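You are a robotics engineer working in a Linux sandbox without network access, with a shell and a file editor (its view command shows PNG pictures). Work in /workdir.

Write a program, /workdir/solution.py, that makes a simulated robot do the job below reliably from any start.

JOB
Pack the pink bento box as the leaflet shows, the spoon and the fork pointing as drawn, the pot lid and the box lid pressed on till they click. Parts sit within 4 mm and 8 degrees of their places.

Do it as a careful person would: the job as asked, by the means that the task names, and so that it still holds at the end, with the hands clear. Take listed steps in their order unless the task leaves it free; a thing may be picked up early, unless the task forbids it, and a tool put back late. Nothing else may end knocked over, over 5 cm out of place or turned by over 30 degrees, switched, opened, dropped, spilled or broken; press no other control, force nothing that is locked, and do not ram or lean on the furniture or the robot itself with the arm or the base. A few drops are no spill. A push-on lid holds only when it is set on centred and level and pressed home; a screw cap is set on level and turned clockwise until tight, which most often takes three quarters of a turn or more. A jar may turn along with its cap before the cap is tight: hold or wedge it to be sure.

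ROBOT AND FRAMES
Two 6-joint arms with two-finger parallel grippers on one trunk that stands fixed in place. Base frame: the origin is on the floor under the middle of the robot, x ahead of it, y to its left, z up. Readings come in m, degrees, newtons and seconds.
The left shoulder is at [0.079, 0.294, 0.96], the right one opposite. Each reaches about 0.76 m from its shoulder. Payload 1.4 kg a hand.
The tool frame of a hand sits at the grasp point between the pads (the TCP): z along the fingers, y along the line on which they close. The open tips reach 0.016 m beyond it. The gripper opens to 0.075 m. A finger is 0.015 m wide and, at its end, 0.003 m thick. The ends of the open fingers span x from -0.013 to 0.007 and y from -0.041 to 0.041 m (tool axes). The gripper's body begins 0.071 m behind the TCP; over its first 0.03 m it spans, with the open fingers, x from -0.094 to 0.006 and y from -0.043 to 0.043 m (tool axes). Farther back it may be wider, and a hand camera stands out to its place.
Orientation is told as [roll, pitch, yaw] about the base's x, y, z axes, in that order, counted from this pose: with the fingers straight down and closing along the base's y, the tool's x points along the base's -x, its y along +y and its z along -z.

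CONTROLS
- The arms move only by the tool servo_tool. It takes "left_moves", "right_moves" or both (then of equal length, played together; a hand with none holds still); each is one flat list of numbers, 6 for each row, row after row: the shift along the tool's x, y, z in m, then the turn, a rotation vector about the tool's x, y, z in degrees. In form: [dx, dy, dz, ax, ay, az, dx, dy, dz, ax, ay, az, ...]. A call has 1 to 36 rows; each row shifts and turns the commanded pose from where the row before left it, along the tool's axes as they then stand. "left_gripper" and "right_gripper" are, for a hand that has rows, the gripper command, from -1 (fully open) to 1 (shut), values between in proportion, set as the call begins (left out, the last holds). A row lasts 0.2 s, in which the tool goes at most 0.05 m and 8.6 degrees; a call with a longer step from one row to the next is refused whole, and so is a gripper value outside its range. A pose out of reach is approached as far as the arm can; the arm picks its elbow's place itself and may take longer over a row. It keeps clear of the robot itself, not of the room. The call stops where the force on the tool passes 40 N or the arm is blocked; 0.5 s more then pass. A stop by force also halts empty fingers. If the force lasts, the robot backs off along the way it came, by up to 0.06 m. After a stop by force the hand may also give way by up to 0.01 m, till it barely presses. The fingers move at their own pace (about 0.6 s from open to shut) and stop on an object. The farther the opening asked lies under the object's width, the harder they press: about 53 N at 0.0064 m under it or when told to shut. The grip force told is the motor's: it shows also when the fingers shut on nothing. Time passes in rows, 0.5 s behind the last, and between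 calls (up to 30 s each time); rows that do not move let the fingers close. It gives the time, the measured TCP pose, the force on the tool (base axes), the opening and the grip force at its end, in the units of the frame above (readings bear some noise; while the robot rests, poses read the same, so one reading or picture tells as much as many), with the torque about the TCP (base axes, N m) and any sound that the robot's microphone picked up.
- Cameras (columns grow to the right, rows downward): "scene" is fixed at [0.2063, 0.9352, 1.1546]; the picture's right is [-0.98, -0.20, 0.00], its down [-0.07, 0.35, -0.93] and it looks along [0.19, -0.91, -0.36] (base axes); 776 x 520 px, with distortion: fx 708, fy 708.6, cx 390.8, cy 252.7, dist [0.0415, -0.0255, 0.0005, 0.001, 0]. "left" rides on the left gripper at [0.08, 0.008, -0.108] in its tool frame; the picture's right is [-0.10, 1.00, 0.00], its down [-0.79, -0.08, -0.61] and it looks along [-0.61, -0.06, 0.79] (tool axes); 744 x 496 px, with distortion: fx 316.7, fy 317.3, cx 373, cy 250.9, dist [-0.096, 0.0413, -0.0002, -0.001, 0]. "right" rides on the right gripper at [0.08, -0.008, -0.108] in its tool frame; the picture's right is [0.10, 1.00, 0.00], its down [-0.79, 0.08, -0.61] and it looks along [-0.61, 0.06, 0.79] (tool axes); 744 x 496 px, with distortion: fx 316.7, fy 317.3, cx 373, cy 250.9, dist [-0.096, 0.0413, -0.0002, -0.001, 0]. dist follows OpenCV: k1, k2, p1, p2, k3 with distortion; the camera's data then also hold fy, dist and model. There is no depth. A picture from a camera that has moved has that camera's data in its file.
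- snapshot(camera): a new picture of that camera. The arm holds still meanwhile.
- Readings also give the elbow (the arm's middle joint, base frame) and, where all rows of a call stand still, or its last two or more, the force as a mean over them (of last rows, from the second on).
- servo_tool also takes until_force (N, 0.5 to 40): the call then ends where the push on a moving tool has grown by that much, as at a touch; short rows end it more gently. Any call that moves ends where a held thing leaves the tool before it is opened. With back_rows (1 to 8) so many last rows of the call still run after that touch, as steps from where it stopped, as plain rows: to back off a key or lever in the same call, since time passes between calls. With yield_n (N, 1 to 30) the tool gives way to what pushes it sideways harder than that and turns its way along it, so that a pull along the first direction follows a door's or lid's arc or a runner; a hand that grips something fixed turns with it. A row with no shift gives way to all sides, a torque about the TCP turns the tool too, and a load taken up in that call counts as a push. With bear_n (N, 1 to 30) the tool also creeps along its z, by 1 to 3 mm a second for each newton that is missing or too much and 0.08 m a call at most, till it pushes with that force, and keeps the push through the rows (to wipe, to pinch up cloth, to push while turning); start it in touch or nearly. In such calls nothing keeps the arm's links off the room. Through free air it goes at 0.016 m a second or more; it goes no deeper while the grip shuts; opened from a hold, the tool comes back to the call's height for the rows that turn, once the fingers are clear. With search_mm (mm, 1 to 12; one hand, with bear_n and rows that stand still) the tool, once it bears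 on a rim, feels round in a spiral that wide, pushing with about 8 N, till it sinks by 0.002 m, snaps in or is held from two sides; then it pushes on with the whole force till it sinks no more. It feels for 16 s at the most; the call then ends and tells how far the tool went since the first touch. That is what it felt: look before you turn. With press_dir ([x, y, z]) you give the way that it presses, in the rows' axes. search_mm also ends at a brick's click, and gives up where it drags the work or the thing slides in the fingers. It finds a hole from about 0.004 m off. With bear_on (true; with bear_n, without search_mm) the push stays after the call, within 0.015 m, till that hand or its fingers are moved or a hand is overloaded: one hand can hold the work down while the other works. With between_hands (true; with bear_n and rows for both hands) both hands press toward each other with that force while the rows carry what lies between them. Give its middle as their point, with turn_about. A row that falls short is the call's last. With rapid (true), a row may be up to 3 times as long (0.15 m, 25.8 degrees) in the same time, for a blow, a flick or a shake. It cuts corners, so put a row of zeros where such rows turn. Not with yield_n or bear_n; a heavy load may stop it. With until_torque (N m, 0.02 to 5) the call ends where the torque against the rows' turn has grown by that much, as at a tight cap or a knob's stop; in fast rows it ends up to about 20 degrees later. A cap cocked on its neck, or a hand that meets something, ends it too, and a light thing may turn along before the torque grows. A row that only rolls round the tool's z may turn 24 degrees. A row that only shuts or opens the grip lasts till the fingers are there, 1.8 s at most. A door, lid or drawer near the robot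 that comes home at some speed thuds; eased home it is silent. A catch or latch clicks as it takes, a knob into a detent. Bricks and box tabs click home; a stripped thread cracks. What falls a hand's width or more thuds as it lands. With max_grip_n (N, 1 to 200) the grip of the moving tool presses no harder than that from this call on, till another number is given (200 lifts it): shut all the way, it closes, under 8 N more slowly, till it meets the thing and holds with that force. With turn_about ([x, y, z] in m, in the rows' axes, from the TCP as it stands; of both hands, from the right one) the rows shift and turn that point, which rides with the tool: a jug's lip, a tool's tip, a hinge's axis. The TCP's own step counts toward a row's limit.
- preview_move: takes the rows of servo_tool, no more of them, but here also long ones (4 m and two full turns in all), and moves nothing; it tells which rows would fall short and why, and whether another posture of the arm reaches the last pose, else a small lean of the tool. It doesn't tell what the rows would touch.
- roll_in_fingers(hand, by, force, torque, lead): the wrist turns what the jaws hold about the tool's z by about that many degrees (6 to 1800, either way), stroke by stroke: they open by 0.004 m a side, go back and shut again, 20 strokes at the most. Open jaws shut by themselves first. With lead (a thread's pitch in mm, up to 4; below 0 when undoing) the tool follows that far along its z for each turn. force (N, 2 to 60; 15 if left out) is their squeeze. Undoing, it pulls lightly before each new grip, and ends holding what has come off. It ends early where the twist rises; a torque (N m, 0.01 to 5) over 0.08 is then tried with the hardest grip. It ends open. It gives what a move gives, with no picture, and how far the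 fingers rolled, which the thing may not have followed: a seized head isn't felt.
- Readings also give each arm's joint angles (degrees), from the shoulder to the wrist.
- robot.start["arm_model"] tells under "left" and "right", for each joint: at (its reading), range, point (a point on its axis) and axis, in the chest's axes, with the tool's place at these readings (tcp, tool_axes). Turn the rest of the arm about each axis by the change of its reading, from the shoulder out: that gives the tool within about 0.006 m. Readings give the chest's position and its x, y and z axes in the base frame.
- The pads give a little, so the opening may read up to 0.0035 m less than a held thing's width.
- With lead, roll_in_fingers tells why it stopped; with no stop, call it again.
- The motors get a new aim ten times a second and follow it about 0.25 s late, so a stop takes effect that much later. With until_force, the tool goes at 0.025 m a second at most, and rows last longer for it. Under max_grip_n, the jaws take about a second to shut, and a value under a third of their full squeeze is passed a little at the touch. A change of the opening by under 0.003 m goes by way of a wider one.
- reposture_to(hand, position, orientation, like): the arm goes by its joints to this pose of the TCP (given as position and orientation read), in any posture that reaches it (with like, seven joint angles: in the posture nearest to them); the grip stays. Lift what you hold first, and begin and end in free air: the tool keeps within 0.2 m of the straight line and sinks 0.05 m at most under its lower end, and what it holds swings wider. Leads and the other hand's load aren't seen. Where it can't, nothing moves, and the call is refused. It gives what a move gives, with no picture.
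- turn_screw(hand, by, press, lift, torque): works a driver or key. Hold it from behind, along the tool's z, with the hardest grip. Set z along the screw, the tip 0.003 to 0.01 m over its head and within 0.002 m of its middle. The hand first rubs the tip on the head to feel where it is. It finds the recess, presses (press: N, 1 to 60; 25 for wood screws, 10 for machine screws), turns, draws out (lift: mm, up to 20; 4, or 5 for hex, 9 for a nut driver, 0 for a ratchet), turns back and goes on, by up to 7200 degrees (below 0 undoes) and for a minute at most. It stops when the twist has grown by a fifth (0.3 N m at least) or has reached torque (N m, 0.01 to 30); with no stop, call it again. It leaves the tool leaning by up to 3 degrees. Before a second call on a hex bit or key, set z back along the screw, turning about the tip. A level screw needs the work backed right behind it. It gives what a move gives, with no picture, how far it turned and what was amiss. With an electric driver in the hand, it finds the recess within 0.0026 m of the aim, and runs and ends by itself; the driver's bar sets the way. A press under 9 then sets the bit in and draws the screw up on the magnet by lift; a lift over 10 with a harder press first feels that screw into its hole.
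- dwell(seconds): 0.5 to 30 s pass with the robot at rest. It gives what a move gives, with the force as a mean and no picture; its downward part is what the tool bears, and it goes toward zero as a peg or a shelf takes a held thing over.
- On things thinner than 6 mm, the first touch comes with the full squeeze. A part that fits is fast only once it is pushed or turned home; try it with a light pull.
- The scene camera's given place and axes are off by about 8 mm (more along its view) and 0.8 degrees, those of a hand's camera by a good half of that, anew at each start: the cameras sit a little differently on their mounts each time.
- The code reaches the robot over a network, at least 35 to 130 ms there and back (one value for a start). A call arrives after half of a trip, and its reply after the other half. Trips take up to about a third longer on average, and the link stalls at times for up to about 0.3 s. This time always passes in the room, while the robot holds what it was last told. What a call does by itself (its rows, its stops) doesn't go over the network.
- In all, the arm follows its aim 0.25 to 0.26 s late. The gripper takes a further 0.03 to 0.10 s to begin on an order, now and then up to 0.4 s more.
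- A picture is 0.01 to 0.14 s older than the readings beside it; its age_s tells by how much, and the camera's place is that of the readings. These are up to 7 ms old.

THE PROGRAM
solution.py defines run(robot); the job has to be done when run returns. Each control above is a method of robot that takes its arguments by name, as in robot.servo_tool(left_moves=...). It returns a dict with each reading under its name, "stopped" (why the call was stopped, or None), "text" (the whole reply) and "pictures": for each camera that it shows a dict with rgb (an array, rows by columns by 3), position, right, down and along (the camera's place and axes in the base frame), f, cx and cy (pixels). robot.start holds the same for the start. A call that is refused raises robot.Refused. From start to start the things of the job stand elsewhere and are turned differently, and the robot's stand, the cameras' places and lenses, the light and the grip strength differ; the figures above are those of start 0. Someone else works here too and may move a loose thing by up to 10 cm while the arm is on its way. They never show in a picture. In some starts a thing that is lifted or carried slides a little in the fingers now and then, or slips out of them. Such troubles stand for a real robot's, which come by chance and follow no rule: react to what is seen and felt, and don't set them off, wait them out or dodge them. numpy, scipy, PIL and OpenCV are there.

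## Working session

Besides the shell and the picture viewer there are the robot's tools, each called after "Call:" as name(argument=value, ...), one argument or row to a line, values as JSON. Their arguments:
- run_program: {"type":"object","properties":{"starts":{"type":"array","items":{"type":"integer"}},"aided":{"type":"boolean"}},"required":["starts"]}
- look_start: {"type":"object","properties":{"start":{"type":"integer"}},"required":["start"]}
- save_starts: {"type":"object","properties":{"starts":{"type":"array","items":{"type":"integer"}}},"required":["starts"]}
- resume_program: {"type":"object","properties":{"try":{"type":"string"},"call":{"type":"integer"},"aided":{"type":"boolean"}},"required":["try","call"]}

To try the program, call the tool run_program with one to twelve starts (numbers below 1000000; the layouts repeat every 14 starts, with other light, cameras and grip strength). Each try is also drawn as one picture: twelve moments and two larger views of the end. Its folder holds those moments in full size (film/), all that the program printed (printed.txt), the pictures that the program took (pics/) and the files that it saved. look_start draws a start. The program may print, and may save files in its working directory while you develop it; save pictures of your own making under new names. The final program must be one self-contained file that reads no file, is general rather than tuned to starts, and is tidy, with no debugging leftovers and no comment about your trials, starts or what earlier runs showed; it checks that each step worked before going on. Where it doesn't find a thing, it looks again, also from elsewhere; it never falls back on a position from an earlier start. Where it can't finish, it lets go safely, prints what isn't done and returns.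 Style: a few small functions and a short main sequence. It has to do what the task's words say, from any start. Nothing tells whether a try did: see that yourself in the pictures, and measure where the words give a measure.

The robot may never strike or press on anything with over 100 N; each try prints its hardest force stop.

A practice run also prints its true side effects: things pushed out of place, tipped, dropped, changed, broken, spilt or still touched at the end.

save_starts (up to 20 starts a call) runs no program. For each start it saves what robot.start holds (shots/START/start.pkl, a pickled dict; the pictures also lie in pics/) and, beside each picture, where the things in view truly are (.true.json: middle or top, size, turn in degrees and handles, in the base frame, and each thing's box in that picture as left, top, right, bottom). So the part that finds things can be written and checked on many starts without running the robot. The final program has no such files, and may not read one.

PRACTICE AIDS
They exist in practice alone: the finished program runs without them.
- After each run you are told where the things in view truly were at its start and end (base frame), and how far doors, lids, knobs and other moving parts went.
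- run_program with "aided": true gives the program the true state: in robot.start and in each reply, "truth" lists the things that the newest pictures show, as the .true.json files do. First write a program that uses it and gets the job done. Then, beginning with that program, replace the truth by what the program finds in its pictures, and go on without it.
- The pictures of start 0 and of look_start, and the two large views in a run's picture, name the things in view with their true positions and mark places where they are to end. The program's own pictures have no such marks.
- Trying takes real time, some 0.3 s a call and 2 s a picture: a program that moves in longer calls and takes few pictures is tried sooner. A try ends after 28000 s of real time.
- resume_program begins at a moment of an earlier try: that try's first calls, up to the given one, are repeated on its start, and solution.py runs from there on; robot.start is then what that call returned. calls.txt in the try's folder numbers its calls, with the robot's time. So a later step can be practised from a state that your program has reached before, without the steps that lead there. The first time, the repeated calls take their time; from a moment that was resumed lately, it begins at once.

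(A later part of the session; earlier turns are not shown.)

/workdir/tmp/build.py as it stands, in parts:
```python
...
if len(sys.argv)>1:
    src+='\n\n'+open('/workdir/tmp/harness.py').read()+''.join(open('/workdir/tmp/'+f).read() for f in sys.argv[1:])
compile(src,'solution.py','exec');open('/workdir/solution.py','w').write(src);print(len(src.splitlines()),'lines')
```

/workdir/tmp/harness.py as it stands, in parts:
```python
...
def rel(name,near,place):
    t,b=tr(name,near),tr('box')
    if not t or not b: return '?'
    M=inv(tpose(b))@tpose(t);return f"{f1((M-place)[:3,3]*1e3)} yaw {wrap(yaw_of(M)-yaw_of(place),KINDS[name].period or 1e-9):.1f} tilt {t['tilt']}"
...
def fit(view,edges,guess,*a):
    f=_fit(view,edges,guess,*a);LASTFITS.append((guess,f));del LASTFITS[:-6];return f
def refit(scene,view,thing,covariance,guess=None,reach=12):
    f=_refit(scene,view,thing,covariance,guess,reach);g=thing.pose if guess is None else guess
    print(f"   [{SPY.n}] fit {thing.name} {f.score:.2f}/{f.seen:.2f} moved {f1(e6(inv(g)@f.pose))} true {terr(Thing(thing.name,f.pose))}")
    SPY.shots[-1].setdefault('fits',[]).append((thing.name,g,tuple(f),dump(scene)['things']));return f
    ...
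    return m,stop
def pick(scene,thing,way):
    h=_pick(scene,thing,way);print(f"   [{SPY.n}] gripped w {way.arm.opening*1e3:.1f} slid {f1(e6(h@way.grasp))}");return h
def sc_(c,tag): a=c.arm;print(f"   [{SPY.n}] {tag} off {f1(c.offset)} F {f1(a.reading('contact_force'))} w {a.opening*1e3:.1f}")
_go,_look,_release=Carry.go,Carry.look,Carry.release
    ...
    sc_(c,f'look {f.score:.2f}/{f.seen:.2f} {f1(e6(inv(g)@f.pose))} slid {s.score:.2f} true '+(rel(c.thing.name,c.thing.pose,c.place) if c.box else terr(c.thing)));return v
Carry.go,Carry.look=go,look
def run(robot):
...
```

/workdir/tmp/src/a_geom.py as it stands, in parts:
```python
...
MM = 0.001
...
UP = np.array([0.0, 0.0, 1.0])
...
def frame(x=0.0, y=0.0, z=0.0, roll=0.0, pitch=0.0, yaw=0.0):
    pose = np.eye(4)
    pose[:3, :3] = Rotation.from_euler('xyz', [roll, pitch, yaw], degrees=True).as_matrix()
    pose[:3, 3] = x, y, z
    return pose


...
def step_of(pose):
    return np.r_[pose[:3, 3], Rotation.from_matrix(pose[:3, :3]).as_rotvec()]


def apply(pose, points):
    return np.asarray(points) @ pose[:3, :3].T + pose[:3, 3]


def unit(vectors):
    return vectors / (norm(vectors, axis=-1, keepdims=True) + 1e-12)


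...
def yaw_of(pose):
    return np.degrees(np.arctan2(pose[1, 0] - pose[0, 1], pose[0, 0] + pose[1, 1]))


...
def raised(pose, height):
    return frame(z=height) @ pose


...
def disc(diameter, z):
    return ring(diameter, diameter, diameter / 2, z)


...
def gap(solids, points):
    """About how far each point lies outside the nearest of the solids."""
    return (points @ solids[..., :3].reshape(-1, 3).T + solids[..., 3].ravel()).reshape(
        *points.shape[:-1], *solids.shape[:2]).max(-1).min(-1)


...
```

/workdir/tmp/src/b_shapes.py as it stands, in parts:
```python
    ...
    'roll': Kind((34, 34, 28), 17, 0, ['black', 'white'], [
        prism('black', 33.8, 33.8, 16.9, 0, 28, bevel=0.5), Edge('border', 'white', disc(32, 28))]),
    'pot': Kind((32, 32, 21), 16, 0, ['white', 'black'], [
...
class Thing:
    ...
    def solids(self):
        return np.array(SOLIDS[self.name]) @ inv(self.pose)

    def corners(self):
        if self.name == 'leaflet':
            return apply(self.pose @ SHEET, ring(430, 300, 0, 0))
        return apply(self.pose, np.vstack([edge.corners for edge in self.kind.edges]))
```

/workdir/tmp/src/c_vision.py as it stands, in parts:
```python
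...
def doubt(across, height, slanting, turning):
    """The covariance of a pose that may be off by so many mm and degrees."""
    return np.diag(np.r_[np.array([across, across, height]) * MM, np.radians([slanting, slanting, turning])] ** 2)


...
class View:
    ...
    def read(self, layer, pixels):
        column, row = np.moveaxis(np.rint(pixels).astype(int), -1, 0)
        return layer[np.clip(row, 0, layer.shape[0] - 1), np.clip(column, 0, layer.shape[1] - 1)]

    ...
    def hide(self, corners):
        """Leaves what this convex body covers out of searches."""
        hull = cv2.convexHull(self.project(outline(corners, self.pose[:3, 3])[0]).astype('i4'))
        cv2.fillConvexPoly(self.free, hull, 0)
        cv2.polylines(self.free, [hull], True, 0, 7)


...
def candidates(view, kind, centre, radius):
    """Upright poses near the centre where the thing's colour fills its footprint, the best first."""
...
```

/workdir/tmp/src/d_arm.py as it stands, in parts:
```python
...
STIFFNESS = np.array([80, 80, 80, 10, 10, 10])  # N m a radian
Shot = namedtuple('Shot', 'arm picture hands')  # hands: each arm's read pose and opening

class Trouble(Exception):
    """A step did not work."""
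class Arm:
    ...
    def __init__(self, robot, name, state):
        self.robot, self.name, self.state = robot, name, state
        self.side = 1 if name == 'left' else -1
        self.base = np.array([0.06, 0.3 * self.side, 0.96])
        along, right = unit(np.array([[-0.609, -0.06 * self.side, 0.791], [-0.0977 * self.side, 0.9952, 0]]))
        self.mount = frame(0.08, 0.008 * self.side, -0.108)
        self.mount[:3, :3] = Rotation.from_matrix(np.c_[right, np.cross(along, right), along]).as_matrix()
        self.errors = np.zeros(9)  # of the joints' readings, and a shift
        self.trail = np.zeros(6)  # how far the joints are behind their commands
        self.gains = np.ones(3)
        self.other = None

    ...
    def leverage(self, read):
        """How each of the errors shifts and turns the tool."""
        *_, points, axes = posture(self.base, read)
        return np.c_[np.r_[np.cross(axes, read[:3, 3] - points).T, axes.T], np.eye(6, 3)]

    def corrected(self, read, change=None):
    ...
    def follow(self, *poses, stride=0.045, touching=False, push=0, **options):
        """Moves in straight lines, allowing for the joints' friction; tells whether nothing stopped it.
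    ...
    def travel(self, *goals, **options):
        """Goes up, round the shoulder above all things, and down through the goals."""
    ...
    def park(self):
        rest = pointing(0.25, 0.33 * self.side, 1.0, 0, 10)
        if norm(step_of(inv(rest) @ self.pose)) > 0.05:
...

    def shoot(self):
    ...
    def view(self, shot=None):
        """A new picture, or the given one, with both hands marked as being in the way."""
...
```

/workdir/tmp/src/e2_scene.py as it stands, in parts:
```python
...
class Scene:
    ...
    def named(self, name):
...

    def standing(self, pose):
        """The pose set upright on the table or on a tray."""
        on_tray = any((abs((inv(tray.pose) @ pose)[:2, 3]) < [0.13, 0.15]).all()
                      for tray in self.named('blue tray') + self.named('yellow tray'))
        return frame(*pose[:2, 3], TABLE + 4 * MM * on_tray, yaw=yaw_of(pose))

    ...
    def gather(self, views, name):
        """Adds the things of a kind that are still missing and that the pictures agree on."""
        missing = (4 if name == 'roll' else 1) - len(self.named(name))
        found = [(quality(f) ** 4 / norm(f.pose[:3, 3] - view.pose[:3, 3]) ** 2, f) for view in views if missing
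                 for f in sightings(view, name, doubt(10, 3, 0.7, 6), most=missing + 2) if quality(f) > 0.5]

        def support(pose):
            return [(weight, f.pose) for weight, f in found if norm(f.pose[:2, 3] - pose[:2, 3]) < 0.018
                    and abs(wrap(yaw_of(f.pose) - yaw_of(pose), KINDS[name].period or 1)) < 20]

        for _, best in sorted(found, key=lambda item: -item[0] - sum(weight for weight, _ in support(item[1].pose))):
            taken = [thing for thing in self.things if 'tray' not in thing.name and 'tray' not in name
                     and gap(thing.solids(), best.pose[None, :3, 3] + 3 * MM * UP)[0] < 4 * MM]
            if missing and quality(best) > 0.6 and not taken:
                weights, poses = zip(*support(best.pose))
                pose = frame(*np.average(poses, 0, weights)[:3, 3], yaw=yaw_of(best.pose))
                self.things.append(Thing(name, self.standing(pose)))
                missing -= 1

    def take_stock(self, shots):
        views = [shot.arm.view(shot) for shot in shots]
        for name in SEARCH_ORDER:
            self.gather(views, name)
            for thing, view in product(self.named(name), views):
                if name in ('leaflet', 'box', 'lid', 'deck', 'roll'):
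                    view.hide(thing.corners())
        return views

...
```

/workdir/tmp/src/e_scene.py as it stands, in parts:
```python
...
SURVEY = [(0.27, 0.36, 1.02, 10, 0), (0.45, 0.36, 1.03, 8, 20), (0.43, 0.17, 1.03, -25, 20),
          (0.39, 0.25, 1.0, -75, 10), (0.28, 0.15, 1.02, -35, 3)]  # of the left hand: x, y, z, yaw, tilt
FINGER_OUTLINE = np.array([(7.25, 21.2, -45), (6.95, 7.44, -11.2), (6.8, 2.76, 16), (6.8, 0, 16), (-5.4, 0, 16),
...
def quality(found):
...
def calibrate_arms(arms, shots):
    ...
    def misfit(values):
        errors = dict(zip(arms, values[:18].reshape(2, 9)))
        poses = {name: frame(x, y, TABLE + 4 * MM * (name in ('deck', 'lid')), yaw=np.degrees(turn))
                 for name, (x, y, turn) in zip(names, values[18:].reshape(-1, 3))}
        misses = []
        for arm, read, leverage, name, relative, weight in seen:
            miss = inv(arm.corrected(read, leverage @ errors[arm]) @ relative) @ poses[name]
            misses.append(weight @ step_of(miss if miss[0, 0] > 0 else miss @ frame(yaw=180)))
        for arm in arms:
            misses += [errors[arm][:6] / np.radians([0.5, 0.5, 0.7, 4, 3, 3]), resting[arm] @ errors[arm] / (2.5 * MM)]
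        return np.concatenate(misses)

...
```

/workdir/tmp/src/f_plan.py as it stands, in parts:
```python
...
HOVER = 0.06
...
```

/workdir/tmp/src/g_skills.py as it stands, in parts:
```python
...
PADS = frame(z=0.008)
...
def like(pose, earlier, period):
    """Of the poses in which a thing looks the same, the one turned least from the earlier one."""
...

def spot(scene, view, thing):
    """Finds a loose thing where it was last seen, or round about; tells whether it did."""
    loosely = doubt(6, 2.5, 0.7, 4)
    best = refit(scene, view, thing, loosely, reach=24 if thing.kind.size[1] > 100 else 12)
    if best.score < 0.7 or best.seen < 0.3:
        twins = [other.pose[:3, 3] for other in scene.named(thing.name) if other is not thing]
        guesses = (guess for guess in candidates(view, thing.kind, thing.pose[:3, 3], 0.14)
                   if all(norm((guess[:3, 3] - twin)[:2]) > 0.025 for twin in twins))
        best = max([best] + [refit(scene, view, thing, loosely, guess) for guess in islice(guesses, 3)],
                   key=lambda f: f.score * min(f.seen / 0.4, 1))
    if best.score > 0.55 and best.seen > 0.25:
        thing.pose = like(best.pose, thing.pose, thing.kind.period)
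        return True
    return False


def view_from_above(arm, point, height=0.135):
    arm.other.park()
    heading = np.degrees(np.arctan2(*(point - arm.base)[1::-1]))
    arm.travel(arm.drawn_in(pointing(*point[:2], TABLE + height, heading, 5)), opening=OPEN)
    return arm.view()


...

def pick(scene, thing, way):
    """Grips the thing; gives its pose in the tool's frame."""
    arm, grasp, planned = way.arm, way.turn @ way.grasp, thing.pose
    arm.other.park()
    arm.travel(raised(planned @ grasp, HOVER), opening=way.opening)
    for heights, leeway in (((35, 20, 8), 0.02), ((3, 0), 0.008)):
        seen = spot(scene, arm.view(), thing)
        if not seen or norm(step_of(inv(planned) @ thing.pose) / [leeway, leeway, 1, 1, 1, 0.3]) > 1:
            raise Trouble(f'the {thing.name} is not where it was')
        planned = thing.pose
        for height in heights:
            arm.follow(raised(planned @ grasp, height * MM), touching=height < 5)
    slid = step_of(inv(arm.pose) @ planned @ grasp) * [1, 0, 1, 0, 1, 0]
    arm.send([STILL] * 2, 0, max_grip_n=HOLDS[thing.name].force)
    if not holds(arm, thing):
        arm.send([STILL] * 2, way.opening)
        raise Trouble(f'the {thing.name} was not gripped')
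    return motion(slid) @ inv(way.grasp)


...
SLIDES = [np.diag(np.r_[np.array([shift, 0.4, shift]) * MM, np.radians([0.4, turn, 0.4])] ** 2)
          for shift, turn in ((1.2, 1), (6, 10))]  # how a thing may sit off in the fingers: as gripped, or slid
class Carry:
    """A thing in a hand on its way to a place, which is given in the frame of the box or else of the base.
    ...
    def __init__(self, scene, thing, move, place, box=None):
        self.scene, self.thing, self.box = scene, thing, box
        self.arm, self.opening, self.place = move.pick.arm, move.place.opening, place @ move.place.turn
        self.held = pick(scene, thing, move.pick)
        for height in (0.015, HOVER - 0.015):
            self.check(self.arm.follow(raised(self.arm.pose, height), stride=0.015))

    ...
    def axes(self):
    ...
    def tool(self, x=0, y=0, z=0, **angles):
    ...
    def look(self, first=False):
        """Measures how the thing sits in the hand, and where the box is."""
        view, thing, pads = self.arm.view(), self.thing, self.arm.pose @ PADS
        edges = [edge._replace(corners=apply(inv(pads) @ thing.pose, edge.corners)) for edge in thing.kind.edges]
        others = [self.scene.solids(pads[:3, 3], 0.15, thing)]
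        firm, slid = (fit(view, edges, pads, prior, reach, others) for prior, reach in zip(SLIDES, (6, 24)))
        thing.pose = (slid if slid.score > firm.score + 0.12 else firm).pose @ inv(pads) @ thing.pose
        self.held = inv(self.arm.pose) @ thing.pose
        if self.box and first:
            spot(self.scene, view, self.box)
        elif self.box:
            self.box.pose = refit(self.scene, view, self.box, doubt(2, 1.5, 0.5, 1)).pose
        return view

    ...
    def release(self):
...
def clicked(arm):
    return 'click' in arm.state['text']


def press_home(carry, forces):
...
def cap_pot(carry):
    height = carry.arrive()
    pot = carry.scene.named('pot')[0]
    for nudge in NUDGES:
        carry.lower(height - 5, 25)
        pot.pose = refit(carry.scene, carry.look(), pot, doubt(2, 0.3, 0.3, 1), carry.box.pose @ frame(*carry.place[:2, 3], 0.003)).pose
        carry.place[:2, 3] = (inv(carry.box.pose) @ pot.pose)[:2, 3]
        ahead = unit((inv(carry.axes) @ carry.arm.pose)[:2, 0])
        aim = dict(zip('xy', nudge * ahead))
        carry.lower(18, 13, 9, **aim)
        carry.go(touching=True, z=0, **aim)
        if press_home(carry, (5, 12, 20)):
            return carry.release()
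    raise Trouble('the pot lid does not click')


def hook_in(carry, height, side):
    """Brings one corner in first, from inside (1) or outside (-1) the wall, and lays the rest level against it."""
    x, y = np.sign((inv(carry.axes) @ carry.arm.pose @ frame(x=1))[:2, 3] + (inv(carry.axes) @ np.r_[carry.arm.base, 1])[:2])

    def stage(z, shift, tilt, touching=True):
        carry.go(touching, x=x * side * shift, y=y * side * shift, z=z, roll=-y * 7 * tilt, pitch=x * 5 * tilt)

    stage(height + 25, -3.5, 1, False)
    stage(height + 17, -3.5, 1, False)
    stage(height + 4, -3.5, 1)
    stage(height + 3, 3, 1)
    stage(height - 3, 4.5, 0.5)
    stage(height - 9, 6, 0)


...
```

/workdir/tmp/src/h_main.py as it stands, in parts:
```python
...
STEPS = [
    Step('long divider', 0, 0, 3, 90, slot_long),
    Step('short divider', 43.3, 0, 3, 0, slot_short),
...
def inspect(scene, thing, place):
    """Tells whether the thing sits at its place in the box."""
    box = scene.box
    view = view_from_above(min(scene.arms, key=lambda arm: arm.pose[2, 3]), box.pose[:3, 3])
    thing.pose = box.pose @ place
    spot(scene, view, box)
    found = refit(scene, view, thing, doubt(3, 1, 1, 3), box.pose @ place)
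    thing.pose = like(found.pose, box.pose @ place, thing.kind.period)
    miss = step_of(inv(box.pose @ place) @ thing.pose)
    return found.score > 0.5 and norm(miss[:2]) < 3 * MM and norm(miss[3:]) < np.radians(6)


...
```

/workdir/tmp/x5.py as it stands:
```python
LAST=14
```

```bash
cd /workdir/tmp; cat > ed.py <<'E'
def sub(f,a,b,count=1):
    f='/workdir/tmp/'+(f if '/' in f or not f[1:3].count('_') else 'src/'+f)
    s=open(f).read();assert a in s,(f,a);assert count!=1 or s.count(a)==1,('many',f,a);open(f,'w').write(s.replace(a,b))
def between(f,a,b,new):
    f='/workdir/tmp/'+(f if '/' in f or not f[1:3].count('_') else 'src/'+f)
    s=open(f).read();i=s.index(a);j=s.index(b,i+1) if b else len(s);open(f,'w').write(s[:i]+new+s[j:])
E
python - <<'E'
from ed import *
sub('b_shapes.py',"disc(32, 28)","disc(30.8, 28)")
sub('d_arm.py',"self.errors = np.zeros(9)  # of the joints' readings, and a shift","self.errors = np.r_[np.zeros(9), SAG]  # of the joints' readings, a shift, and the sag")
sub('d_arm.py',"""        return np.c_[np.r_[np.cross(axes, read[:3, 3] - points).T, axes.T], np.eye(6, 3)]
""","""        joints = np.r_[np.cross(axes, read[:3, 3] - points).T, axes.T]
        return np.c_[joints, np.eye(6, 3), joints[:, 1] * (norm((points[3] - points[1])[:2]) - 0.25)]
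""")
sub('d_arm.py',"Shot = namedtuple","SAG = 0.05  # radians that the shoulder gives for each metre of reach\nShot = namedtuple")
sub('e_scene.py',"""(0.39, 0.25, 1.0, -75, 10), (0.28, 0.15, 1.02, -35, 3)]""","""(0.58, 0.2, 0.93, -70, 20), (0.46, 0.08, 0.9, -55, 10), (0.39, 0.25, 1.0, -75, 10), (0.28, 0.15, 1.02, -35, 3)]""")
sub('e_scene.py',"values[:18].reshape(2, 9)","values[:20].reshape(2, 10)",0)
sub('e_scene.py',"values[18:]","values[20:]")
sub('e_scene.py',"resting[arm] @ errors[arm] / (2.5 * MM)]","resting[arm] @ errors[arm] / (2.5 * MM),\n                       errors[arm][9:] / (0.5 * SAG) - 2]")
between('e2_scene.py',"        for _, best in sorted(found","    def take_stock","""        for _, best in sorted(found, key=lambda item: -item[0] - sum(weight for weight, _ in support(item[1].pose))):
            if missing and quality(best) > 0.6 and ('tray' in name or self.vacant(best.pose)):
                weights, poses = zip(*support(best.pose))
                pose = frame(*np.average(poses, 0, weights)[:3, 3], yaw=yaw_of(best.pose))
                self.things.append(Thing(name, self.standing(pose)))
                missing -= 1

""")
sub('e2_scene.py',"""    def standing(self, pose):""","""    def vacant(self, pose, *but):
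        trays = self.named('blue tray') + self.named('yellow tray')
        return gap(self.solids(pose[:3, 3], 0.1, *trays, *but), pose[None, :3, 3] + 3 * MM * UP)[0] > 4 * MM

    def standing(self, pose):""")
between('g_skills.py',"def spot(","def view_from_above",'''def spot(scene, view, thing):
    """Finds a loose thing where it was last seen, or round about; tells whether it did."""
    loosely = prior = doubt(6, 2, 0.5, 4)
    if 'divider' in thing.name and abs(unit((inv(thing.pose) @ view.pose)[:3, 3])[1]) < 0.25:
        prior = loosely * np.diag([1e-4, 1, 1e-3, 1, 1e-2, 1])  # seen edge-on, it only shows how it lies across
    best = refit(scene, view, thing, prior, reach=24 if thing.kind.size[1] > 100 else 12)
    if best.score < 0.6 or best.seen < 0.25:
        view.hide(scene.named('leaflet')[0].corners())
        guesses = (guess for guess in candidates(view, thing.kind, thing.pose[:3, 3], 0.14) if scene.vacant(guess, thing))
        for found in [refit(scene, view, thing, loosely, guess) for guess in islice(guesses, 3)]:
            if found.seen > 0.4 and found.score > max(best.score * (best.seen > 0.25) + 0.1, 0.6):
                best = found
    if best.score > 0.4 and best.seen > 0.25:
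        thing.pose = like(best.pose, thing.pose, thing.kind.period)
        return True
    return False


''')
between('g_skills.py',"def pick(","    slid = step_of",'''def pick(scene, thing, way):
    """Grips the thing; gives its pose in the tool's frame."""
    arm, grasp, planned = way.arm, way.turn @ way.grasp, thing.pose
    arm.other.park()
    if 'divider' in thing.name:
        sides = [raised(planned @ frame(y=y) @ grasp, HOVER + 0.02) for y in (0.09, -0.09)]
        arm.travel(min(sides, key=lambda tool: norm(tool[:3, 3] - arm.base)), opening=way.opening)
        spot(scene, arm.view(), thing)
        arm.follow(raised(planned @ grasp, HOVER))
    else:
        arm.travel(raised(planned @ grasp, HOVER), opening=way.opening)
    for heights, leeway in (((35, 20, 8), 0.02), ((3, 0), 0.008)):
        seen = spot(scene, arm.view(), thing)
        if not seen or norm(step_of(inv(planned) @ thing.pose) / [leeway, leeway, 1, 1, 1, 0.3]) > 1:
            raise Trouble(f'the {thing.name} is not where it was')
        planned = thing.pose
        for height in heights:
            arm.follow(raised(planned @ grasp, height * MM), touching=height < 5)
''')
sub('g_skills.py',"self.held = pick(scene, thing, move.pick)","self.gripped = self.held = pick(scene, thing, move.pick)")
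between('g_skills.py',"        view, thing, pads = self.arm.view()","        if self.box and first",'''        view, thing, tool = self.arm.view(), self.thing, self.arm.pose
        in_pads = inv(PADS) @ self.gripped
        edges = [edge._replace(corners=apply(in_pads, edge.corners)) for edge in thing.kind.edges]
        others = [self.scene.solids(tool[:3, 3], 0.15, thing)]
        firm, slid = (fit(view, edges, tool @ PADS, prior, reach, others) for prior, reach in zip(SLIDES, (6, 24)))
        if slid.score > firm.score + 0.15:
            self.gripped = self.held = inv(tool) @ slid.pose @ in_pads
        elif firm.score > 0.4:
            self.held = inv(tool) @ firm.pose @ in_pads
        thing.pose = tool @ self.held
''')
sub('g_skills.py',"return 'click' in arm.state['text']","return any(sound in arm.state['text'] for sound in ('click', 'snap'))")
sub('g_skills.py',"press_home(carry, (5, 12, 20)):\n            return carry.release()\n    raise Trouble('the pot","press_home(carry, (5, 9, 14)):\n            return carry.release()\n    raise Trouble('the pot")
sub('g_skills.py',"frame(*carry.place[:2, 3], 0.003)","frame(*carry.place[:2, 3], 0.004)")
sub('g_skills.py',"np.sign((inv(carry.axes) @ carry.arm.pose @ frame(x=1))[:2, 3] + (inv(carry.axes) @ np.r_[carry.arm.base, 1])[:2])","np.sign(apply(inv(carry.axes), carry.arm.base)[:2])")
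sub('h_main.py',", 3, 90,",", 4, 90,");sub('h_main.py',", 3, 0,",", 4, 0,",0)
sub('h_main.py',"doubt(3, 1, 1, 3)","doubt(3, 0.3, 0.4, 3)")
sub('harness.py',"Carry.go,Carry.look=go,look","""def release(c):
    if c.box and c.thing.name in WATCH: c.arm.shoot();sc_(c,'before release true '+rel(c.thing.name,c.goal,c.place))
    _release(c)
WATCH=['roll','pot','cup','tomato']
Carry.go,Carry.look,Carry.release=go,look,release""")
E
cat > rep.sh <<'E'
#!/bin/bash
# summary of runs
for r in "$@"; do for d in /workdir/runs/${r}_*; do echo "# $(basename $d)"; grep -a -E "STOCK|END|FAIL|Trouble|Error|^the |!!|STOP" $d/printed.txt | cut -c1-150 | sed 's/ yaw 0.0 tilt 0//; s/  END //; s/ True / /' | tr '\n' ';' ; grep -a "^==" $d/printed.txt | tail -1; done; done
E
chmod +x rep.sh; python build.py x5.py
```

```text
1361 lines
```

Call:
run_program(
  starts=[16,17,19],
  aided=true,
)

```text
start 16: the program ran to its end; ended at 695 s after 465 calls; force stops 0; side effects: bento cup is still touched; picture: runs/019_start16/film.png
truly, at the start (base frame, m): pink bento box middle [0.394, -0.086, 0.774], turned 58.0 degrees; long white divider middle [0.683, 0.183, 0.763], turned -6.0 degrees; short teal divider middle [0.586, 0.117, 0.767], turned -90.0 degrees; rice roll middle [0.445, 0.185, 0.763], turned 93.0 degrees; rice roll middle [0.59, 0.027, 0.759], turned 161.0 degrees; rice roll middle [0.492, 0.278, 0.763], turned -136.0 degrees; rice roll middle [0.593, -0.076, 0.759], turned 50.0 degrees; yellow fluted cup middle [0.467, 0.412, 0.756], turned 68.0 degrees; cherry tomato middle [0.545, 0.112, 0.761], turned -19.0 degrees; white sauce pot middle [0.373, 0.373, 0.755], turned 74.0 degrees; cream cutlery deck middle [0.398, -0.317, 0.757],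 turned -90.0 degrees; blue baby spoon middle [0.398, -0.443, 0.755], turned -180.0 degrees; orange baby fork middle [0.544, -0.443, 0.755], turned -180.0 degrees; green pot lid middle [0.697, 0.251, 0.753], turned -46.0 degrees; teal bento lid middle [0.544, -0.317, 0.762], turned -90.0 degrees; yellow tray middle [0.471, -0.345, 0.751], turned -90.0 degrees
truly, at the end (base frame, m): pink bento box middle [0.37, -0.067, 0.774], turned 177.0 degrees; long white divider middle [0.37, -0.068, 0.767], turned -93.0 degrees; short teal divider middle [0.327, -0.065, 0.767], turned -3.0 degrees; rice roll middle [0.435, -0.099, 0.763], turned 70.0 degrees; rice roll middle [0.394, -0.042, 0.763], turned -143.0 degrees; rice roll middle [0.435, -0.047, 0.763], turned -158.0 degrees; rice roll middle [0.388, -0.088, 0.763], turned 36.0 degrees; yellow fluted cup middle [0.249, 0.329, 0.972], turned -53.0 degrees; cherry tomato middle [0.248, 0.329, 0.976], turned 1.0 degrees; white sauce pot middle [0.325, -0.091, 0.759], turned -84.0 degrees; cream cutlery deck middle [0.371, -0.067, 0.793], turned -2.0 degrees; blue baby spoon middle [0.368, -0.096, 0.795], turned 178.0 degrees; green pot lid middle [0.325, -0.091, 0.772], turned -133.0 degrees; teal bento lid middle [0.37, -0.067, 0.809], turned -2.0 degrees; blue tray middle [0.471, 0.185, 0.752], turned -90.0 degrees; yellow tray middle [0.471, -0.345, 0.751], turned -90.0 degrees
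k 0.75/0.78 [-0.2 -0.4 -0.4 -0.2 -0.1 -0.2] slid 0.76 true [-0.0 -1.0 1.0] yaw 0.0 tilt 3 off [-1.7 -0.2 1.3 0.3 0.8 -0.1] F [-1.0 -0.2 6.5] w 13.2
   [429] goT z3.0 x-1.7 y-0.2 off [-0.3 0.3 3.2 0.2 -0.0 0.1] F [-1.3 -0.8 -0.5] w 13.2
   [430] goT z2.0 x-0.3 y0.3 off [-1.2 -0.3 2.0 -0.0 0.4 0.1] F [1.7 0.4 1.0] w 13.2
   [431] goT z-3.0 x-1.2 y-0.3 off [-1.2 -0.6 1.6 -0.0 0.4 0.1] F [-1.3 -0.3 2.8] w 13.2
   [437] fit box 0.98/0.82 moved [2.2 1.2 0.2 0.4 -0.2 0.2] true [2.0 -1.1 2.3 -0.3 -0.7 -0.4] tilt 0
   [437] fit spoon 0.79/1.00 moved [-0.1 -2.2 0.0 -0.7 0.7 0.4] true [-0.4 -1.2 0.2 -1.0 -0.0 -0.0] tilt 0
  END spoon True [2.0 -1.9 2.0] yaw 0.0 tilt 0
== step 13 lid call 436 t=655 cpu=149
  plan lid right 0.4 [ 542. -316.  781.  -90.   20.    0.] b51 -> 0.1 [365. -67. 828.  -2.  19.   0.] b94 
   [439] fit lid 0.98/0.68 moved [-1.4 -2.0 -2.7 0.2 0.3 -0.2] true [-4.9 0.0 -2.7 0.2 0.3 -0.3] tilt 0
   [443] fit lid 0.97/0.65 moved [1.9 -0.4 1.1 0.2 -0.3 0.1] true [-3.0 -0.4 -1.6 0.4 0.0 -0.2] tilt 0
   [446] gripped w 15.1 slid [0.5 0.0 -1.5 -0.0 0.2 -0.0]
   [450] fit box 0.00/0.00 moved [0.0 0.0 0.0 0.0 0.0 -0.0] true [2.0 -1.1 2.3 -0.3 -0.7 -0.4] tilt 0
   [450] look 0.99/0.60 [2.0 -0.0 6.6 -0.1 -1.3 -0.1] slid 0.99 true [-1.1 2.0 33.0] yaw -1.0 tilt 2 off [-3.4 1.1 34.6 0.3 1.8 -0.5] F [0.2 -0.2 0.6] w 15.1
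   [451] go x3.5 y3.5 z34.0 r-7.0 p5.0 off [4.3 3.8 32.9 -6.8 4.8 0.5] F [1.2 2.1 -0.7] w 15.1
   [452] go x3.5 y3.5 z26.0 r-7.0 p5.0 off [5.7 5.3 25.1 -6.6 4.7 0.3] F [0.4 1.1 -0.8] w 15.1
   [453] goT x3.5 y3.5 z13.0 r-7.0 p5.0 off [3.9 4.3 11.4 -6.9 4.7 0.2] F [2.1 1.2 1.7] w 15.1
   [454] goT x-3.0 y-3.0 z12.0 r-7.0 p5.0 off [3.4 2.5 8.6 -6.1 3.9 0.3] F [-1.5 -1.2 1.0] w 15.1
   [455] goT x-4.5 y-4.5 z6.0 r-3.5 p2.5 off [-3.9 -2.1 5.1 -3.5 2.3 -0.1] F [-1.1 -1.8 -0.9] w 15.1
   [456] goT x-6.0 y-6.0 z0.0 r-0.0 p0.0 off [-3.8 -1.8 1.6 0.0 -0.1 0.1] F [-3.5 -2.9 1.9] w 15.1
   [457] go P5 x-3.8 y-1.8 z1.6 off [-3.2 -1.5 0.3 0.3 -0.4 0.0] F [0.7 0.7 9.0] w 15.1
   [458] go P12 x-3.2 y-1.5 z0.3 off [-2.4 -1.4 -0.5 0.3 -0.5 0.2] F [0.2 0.5 16.5] w 15.1
   [459] !! heard: snap
   [459] go P20 x-2.4 y-1.4 z-0.5 off [-1.2 -0.5 -2.7 0.8 -0.8 0.2] F [-2.3 -2.7 24.1] w 15.1
   [465] fit box 0.00/0.19 moved [0.0 0.0 0.0 0.0 0.0 -0.0] true [2.0 -0.1 2.3 -0.3 -0.7 0.6] tilt 0
   [465] fit lid 0.95/0.84 moved [-1.6 -0.2 0.7 0.0 0.1 0.1] true [-0.3 -0.1 2.0 -0.3 -0.6 -0.3] tilt 0
  END lid True [0.0 0.0 1.0] yaw 1.0 tilt 0
== step 14  call 464 t=695 cpu=151

start 17: the program ran to its end; ended at 307 s after 144 calls; force stops 0; side effects: none; picture: runs/019_start17/film.png
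truly, at the start (base frame, m): pink bento box middle [0.501, -0.09, 0.774], turned 147.0 degrees; long white divider middle [0.669, 0.192, 0.763], turned -99.0 degrees; short teal divider middle [0.586, 0.117, 0.767], turned -90.0 degrees; rice roll middle [0.506, 0.292, 0.763], turned -135.0 degrees; rice roll middle [0.568, 0.394, 0.759], turned 82.0 degrees; rice roll middle [0.506, 0.161, 0.763], turned 174.0 degrees; rice roll middle [0.322, 0.362, 0.759], turned 5.0 degrees; yellow fluted cup middle [0.534, 0.088, 0.76], turned -55.0 degrees; cherry tomato middle [0.341, -0.141, 0.757], turned 115.0 degrees; white sauce pot middle [0.495, 0.371, 0.755], turned -154.0 degrees; cream cutlery deck middle [0.398, -0.317, 0.757], turned -90.0 degrees; blue baby spoon middle [0.398, -0.443, 0.755], turned -180.0 degrees; orange baby fork middle [0.634, -0.481, 0.751], turned -159.0 degrees; green pot lid middle [0.405, 0.364, 0.753], turned -154.0 degrees; teal bento lid middle [0.544, -0.317, 0.762], turned -90.0 degrees; blue tray middle [0.471, 0.185, 0.752], turned -90.0 degrees
truly, at the end (base frame, m): pink bento box middle [0.437, -0.039, 0.774], turned 179.0 degrees; long white divider middle [0.657, 0.193, 0.75], turned -101.0 degrees; short teal divider middle [0.586, 0.117, 0.767], turned -90.0 degrees; rice roll middle [0.506, 0.292, 0.763], turned -135.0 degrees; rice roll middle [0.568, 0.394, 0.759], turned 82.0 degrees; rice roll middle [0.506, 0.161, 0.763], turned 174.0 degrees; rice roll middle [0.322, 0.362, 0.759], turned 5.0 degrees; yellow fluted cup middle [0.534, 0.088, 0.76], turned -55.0 degrees; cherry tomato middle [0.422, 0.247, 0.761], turned 174.0 degrees; white sauce pot middle [0.495, 0.371, 0.755], turned -154.0 degrees;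 cream cutlery deck middle [0.398, -0.317, 0.757], turned -90.0 degrees; blue baby spoon middle [0.398, -0.443, 0.755], turned -180.0 degrees; orange baby fork middle [0.634, -0.481, 0.751], turned -159.0 degrees; green pot lid middle [0.405, 0.364, 0.753], turned -154.0 degrees; teal bento lid middle [0.544, -0.317, 0.762], turned -90.0 degrees; blue tray middle [0.471, 0.185, 0.752], turned -90.0 degrees
 90
   [135] fit long divider 0.59/0.74 moved [4.5 -6.4 -2.5 -0.7 -0.2 0.2] true [3.0 6.6 -2.5 -0.7 -0.2 -0.8] tilt 90
   [135] fit long divider 0.31/1.00 moved [0.9 -6.2 -1.8 -0.5 -0.1 0.0] true [36.6 6.7 -1.8 -0.5 -0.1 -1.0] tilt 90
   [135] fit long divider 0.25/0.52 moved [-4.4 1.8 -0.4 -0.2 -0.0 -5.8] true [-42.8 15.1 -0.4 -0.2 -0.0 -6.8] tilt 90
   [137] fit long divider 0.33/1.00 moved [1.5 -12.3 1.0 -0.1 0.0 1.2] true [61.6 18.1 1.0 -0.1 0.0 0.8] tilt 90
   [137] fit long divider 0.72/0.94 moved [2.6 1.6 -1.4 -0.1 0.0 1.0] true [4.9 15.3 -1.4 -0.1 0.0 0.0] tilt 90
   [137] fit long divider 0.49/1.00 moved [-4.5 2.6 -0.4 -0.1 0.0 3.1] true [34.8 16.2 -0.4 -0.1 0.0 2.1] tilt 90
   [137] fit long divider 0.57/0.47 moved [-8.9 3.2 -0.5 -0.0 -0.1 -2.6] true [-43.7 17.3 -0.5 -0.0 -0.1 -3.6] tilt 90
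  plan long divider left 10.6 [632. 171. 783.  39.  35.  -7.] b32 -> 3.2 [420. -21. 788. -90.  35.   0.] b73 
   [139] fit long divider 0.31/0.74 moved [-8.2 -3.7 -2.1 -0.2 -0.1 -9.8] true [-3.4 11.6 -3.5 -0.3 -0.1 -9.8] tilt 90
   [139] fit long divider 0.54/0.56 moved [4.4 2.5 0.2 -0.0 -0.3 -10.7] true [-19.9 22.4 -1.2 0.0 -0.3 0.3] tilt 90
   [139] fit long divider 0.23/0.70 moved [10.4 -3.9 1.4 0.0 -0.1 -7.0] true [30.0 25.5 -0.0 0.0 -0.1 4.0] tilt 90
   [139] fit long divider 0.04/0.41 moved [-0.1 1.9 0.0 -0.0 -0.0 -0.8] true [143.4 23.4 -1.4 -0.0 0.0 -37.8] tilt 90
   [141] fit long divider 0.01/0.91 moved [-0.6 0.1 -0.0 0.0 -0.0 -0.1] true [4.3 15.3 -1.4 -0.1 0.0 -0.1] tilt 90
   [141] fit long divider 0.58/0.57 moved [-6.1 3.0 3.1 0.7 -0.2 0.9] true [-51.7 40.2 1.7 0.7 -0.2 -0.1] tilt 90
   [141] fit long divider 0.49/0.66 moved [-0.1 1.3 3.4 0.6 -0.0 -5.1] true [1.9 40.2 2.0 0.6 -0.0 -0.1] tilt 90
   [141] fit long divider 0.00/0.79 moved [0.0 0.0 0.0 0.0 0.0 -0.0] true [106.3 -40.7 -1.4 0.0 0.0 -37.0] tilt 90
the long divider is not where it was
   [144] fit long divider 0.62/1.00 moved [-1.1 -10.2 -3.8 -0.8 -0.0 -0.1] true [3.8 5.1 -3.8 -0.8 -0.0 -0.1] tilt 90
FAIL Traceback (most recent call last):
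  File "solution.py", line 1358, in run
    ok=pack(sc,STEPS[i],packed);th=list(packed)[-1];print('  END',th.name,ok,rel(th.name,th.pose,place_of(STEPS[i])))
  File "solution.py", line 1251, in pack
    bring(scene, thing, place, step.set_down, box)
    ~~~~~^^^^^^^^^^^^^^^^^^^^^^^^^^^^^^^^^^^^^^^^^
  File "solution.py", line 1217, in bring
    raise Trouble(f'the {thing.name} could not be moved')
<run_path>.Trouble: the long divider could not be moved

start 19: the program ran to its end; ended at 830 s after 614 calls; force stops 0; side effects: none; picture: runs/019_start19/film.png
truly, at the start (base frame, m): pink bento box middle [0.577, -0.098, 0.774], turned 85.0 degrees; long white divider middle [0.473, 0.227, 0.767], turned 98.0 degrees; short teal divider middle [0.636, 0.117, 0.767], turned -90.0 degrees; rice roll middle [0.417, -0.123, 0.759], turned -88.0 degrees; rice roll middle [0.55, 0.379, 0.759], turned -174.0 degrees; rice roll middle [0.538, 0.192, 0.763], turned 104.0 degrees; rice roll middle [0.401, 0.279, 0.763], turned -15.0 degrees; yellow fluted cup middle [0.697, 0.175, 0.756], turned -135.0 degrees; cherry tomato middle [0.72, 0.257, 0.757], turned -133.0 degrees; white sauce pot middle [0.344, 0.075, 0.755], turned 170.0 degrees; cream cutlery deck middle [0.448, -0.317, 0.757], turned -90.0 degrees; blue baby spoon middle [0.448, -0.443, 0.755], turned -180.0 degrees; orange baby fork middle [0.594, -0.443, 0.755], turned -180.0 degrees; green pot lid middle [0.501, 0.071, 0.758], turned -69.0 degrees; teal bento lid middle [0.594, -0.317, 0.762], turned -90.0 degrees; yellow tray middle [0.521, -0.345, 0.751], turned -90.0 degrees
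truly, at the end (base frame, m): pink bento box middle [0.427, -0.06, 0.774], turned -178.0 degrees; long white divider middle [0.427, -0.061, 0.767], turned 92.0 degrees; short teal divider middle [0.383, -0.062, 0.767], turned 2.0 degrees; rice roll middle [0.448, -0.037, 0.763], turned -22.0 degrees; rice roll middle [0.489, -0.031, 0.763], turned -153.0 degrees; rice roll middle [0.449, -0.085, 0.763], turned 87.0 degrees; rice roll middle [0.493, -0.086, 0.763], turned 48.0 degrees; yellow fluted cup middle [0.383, -0.038, 0.76], turned -69.0 degrees; cherry tomato middle [0.384, -0.04, 0.764], turned -134.0 degrees; white sauce pot middle [0.382, -0.087, 0.759], turned 84.0 degrees; cream cutlery deck middle [0.426, -0.061, 0.793], turned 2.0 degrees; orange baby fork middle [0.423, -0.031, 0.795], turned -178.0 degrees; green pot lid middle [0.382, -0.087, 0.772], turned -146.0 degrees; teal bento lid middle [0.427, -0.06, 0.809], turned 2.0 degrees; blue tray middle [0.505, 0.171, 0.752], turned -86.0 degrees; yellow tray middle [0.521, -0.345, 0.751], turned -90.0 degrees
ook 0.76/0.76 [0.1 -0.2 0.1 -0.2 -0.0 0.1] slid 0.76 true [1.0 -0.0 1.0] yaw 0.0 tilt 3 off [-0.7 0.1 2.0 0.1 0.5 -0.2] F [-0.2 -0.3 1.7] w 13.3
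   [578] goT z3.0 x-0.7 y0.1 off [1.4 1.6 2.6 0.2 -0.1 -0.0] F [-1.5 0.1 -0.3] w 13.3
   [579] goT z2.0 x1.4 y1.6 off [0.1 0.8 2.7 0.1 0.2 -0.1] F [0.6 1.2 0.7] w 13.3
   [580] goT z-3.0 x0.1 y0.8 off [-0.8 0.4 1.5 0.0 0.4 -0.1] F [-1.9 -1.1 3.7] w 13.3
   [586] fit box 0.95/0.73 moved [11.5 5.7 -0.9 0.8 -0.4 0.1] true [4.5 -1.6 -5.0 0.5 -1.0 -0.3] tilt 0
   [586] fit spoon 0.82/0.88 moved [-0.2 -0.3 0.0 -0.4 0.4 0.6] true [1.6 -2.1 -6.7 0.1 -0.6 0.3] tilt 0
  END spoon True [2.0 -0.1 2.0] yaw 0.0 tilt 0
== step 13 lid call 585 t=792 cpu=177
  plan lid right 2.1 [ 587. -315.  781.  -90.   20.    7.] b51 -> 0.1 [420. -59. 821.   2.  19.  -0.] b85 
   [588] fit lid 0.96/0.69 moved [-2.3 -3.8 -11.6 1.1 0.8 -0.4] true [-4.5 1.7 -11.6 1.1 0.8 -0.4] tilt 0
   [592] fit lid 0.97/0.63 moved [1.1 -2.5 -1.2 0.1 -0.7 0.0] true [-3.4 -0.8 -12.9 1.2 0.1 -0.4] tilt 0
   [595] gripped w 16.3 slid [0.9 0.0 1.3 -0.0 0.2 -0.0]
   [599] fit box 0.00/0.00 moved [-0.0 0.0 0.0 -0.0 -0.0 -0.0] true [4.5 -1.6 -5.0 0.5 -1.0 -0.3] tilt 0
   [599] look 0.90/0.58 [0.5 0.2 -0.5 2.9 -0.1 -0.4] slid 0.90 true [5.2 5.8 34.0] yaw -2.0 tilt 4 off [-2.7 3.6 40.8 3.1 0.7 -1.4] F [1.4 -0.2 -0.5] w 15.7
   [600] go x3.5 y3.5 z34.0 r-7.0 p5.0 off [3.0 4.3 34.3 -6.8 4.9 0.4] F [2.3 2.5 -1.4] w 15.7
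   [601] go x3.5 y3.5 z26.0 r-7.0 p5.0 off [2.8 3.1 25.7 -6.9 5.1 0.4] F [0.4 0.7 1.0] w 15.7
   [602] goT x3.5 y3.5 z13.0 r-7.0 p5.0 off [5.2 4.0 12.1 -6.9 4.7 0.4] F [-0.9 -0.3 2.4] w 15.7
   [603] goT x-3.0 y-3.0 z12.0 r-7.0 p5.0 off [2.2 1.2 11.2 -6.3 4.1 0.3] F [-3.0 -2.4 0.5] w 15.7
   [604] goT x-4.5 y-4.5 z6.0 r-3.5 p2.5 off [-6.9 -4.9 9.7 -3.8 3.1 0.2] F [-3.3 -1.5 0.6] w 15.6
   [605] goT x-6.0 y-6.0 z0.0 r-0.0 p0.0 off [-9.5 -6.3 3.0 -0.3 1.0 0.0] F [-2.7 -2.5 0.1] w 15.6
   [606] go P5 x-9.5 y-6.3 z3.0 off [-9.3 -4.8 1.9 0.3 -0.1 0.2] F [-1.5 0.1 4.0] w 15.4
   [607] go P12 x-9.3 y-4.8 z1.9 off [-8.6 -4.2 -0.3 0.5 -0.3 0.3] F [-0.6 -0.2 14.7] w 15.4
   [608] !! heard: snap
   [608] go P20 x-8.6 y-4.2 z-0.3 off [-6.6 -3.1 -4.9 1.1 -1.3 0.4] F [-3.1 -0.9 25.9] w 15.4
   [614] fit box 0.00/0.25 moved [0.0 0.0 0.0 -0.0 -0.0 -0.0] true [4.5 -0.6 -5.0 0.5 -1.0 -0.3] tilt 0
   [614] fit lid 0.98/0.82 moved [-2.5 0.1 1.0 -0.5 0.3 0.2] true [1.2 -0.8 -5.1 -0.1 -0.7 -0.0] tilt 0
  END lid True [0.0 0.0 1.0] yaw 0.0 tilt 0
== step 14  call 613 t=830 cpu=179
```

```bash
cd /workdir/tmp; ./rep.sh 019
```

```text
# 019_start16
STOCK 18 leaflet ?, spoon 6/-0;long divider False [-1.0 1.0 0.0];short divider False [0.7 -0.8 0.0] yaw 1.0 tilt 0;roll False [-0.2 -5.9 -4.0] yaw 0.0 tilt 35;roll [0.2 0.8 0.0];roll False [-2.7 0.1 0.0];roll False [0.2 4.2 0.0];pot [0.8 -0.7 0.0];cup [1.7 -0.1 0.0];   [318] !! heard: snap;pot lid [0.8 -1.7 1.0];tomato False [-36.2 24.5 97.0] yaw 0.0 tilt 19;deck [0.0 0.0 1.0];fork [1.6 0.0 2.0] yaw 1.0 tilt 0;spoon [2.0 -1.9 2.0];   [459] !! heard: snap;lid [0.0 0.0 1.0] yaw 1.0 tilt 0;== step 14  call 464 t=695 cpu=151
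# 019_start17
STOCK 18 leaflet 157/1, tomato 6, cup 13, short divider 8/1, long divider 9/0;the box was not gripped;  plan long divider left 11.2 [673. 233. 782. -59.  50.   7.] b30 -> 2.3 [384. -35. 782.  -0.  50.   0.] b93 STOP;the long divider is not where it was;  plan long divider left 10.3 [653. 228. 779. -61.  40.   8.] b31 -> 0.8 [385. -35. 784.  -0.  40.   0.] b85 STOP;the long divider is not where it was;  plan long divider left 10.3 [652. 230. 781. -61.  40.   7.] b31 -> 0.8 [385. -35. 784.  -0.  40.   0.] b85 STOP;the long divider is not where it was;the long divider is not where it was;  plan long divider left 10.1 [653. 228. 781. -61.  45.   7.] b37 -> 1.2 [385. -35. 783.  -0.  45.   0.] b89 STOP;the long divider is not where it was;the long divider is not where it was;FAIL Traceback (most recent call last):;    ok=pack(sc,STEPS[i],packed);th=list(packed)[-1];print('  END',th.name,ok,rel(th.name,th.pose,place_of(STEPS[i])));    raise Trouble(f'the {thing.name} could not be moved');<run_path>.Trouble: the long divider could not be moved;== step 0 long divider call 95 t=159 cpu=101
# 019_start19
STOCK 18 leaflet ?, yellow tray 8/0, deck 6/-0, fork 6/0, spoon 6/-0;the box was not gripped;long divider False [1.0 -1.0 0.0];the short divider was not gripped;short divider [0.7 1.2 0.0];roll False [0.4 -3.4 0.0];roll False [-0.4 4.2 0.0] yaw -0.0 tilt 0;the roll is not where it was;roll [-3.1 0.8 0.0];roll [-0.6 -0.4 0.0] yaw -0.0 tilt 0;pot [-0.3 -1.8 0.0] yaw -0.0 tilt 0;  plan cup left 1.8 [689. 175. 773. -10.  40.   0.] b33 -> 0.8 [422. 115. 777.  -0.  40.   0.] b116 STOP;cup False [0.9 3.7 0.0] yaw -0.0 tilt 0;   [420] !! heard: snap;pot lid False [1.6 -3.9 1.0] yaw -0.0 tilt 0;the tomato is not where it was;tomato False [-0.7 6.6 -2.0];deck [1.0 -0.0 1.0];the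 fork is not where it was;fork [3.0 -0.1 2.0];spoon [2.0 -0.1 2.0];   [608] !! heard: snap;lid [0.0 0.0 1.0];== step 14  call 613 t=830 cpu=179
```

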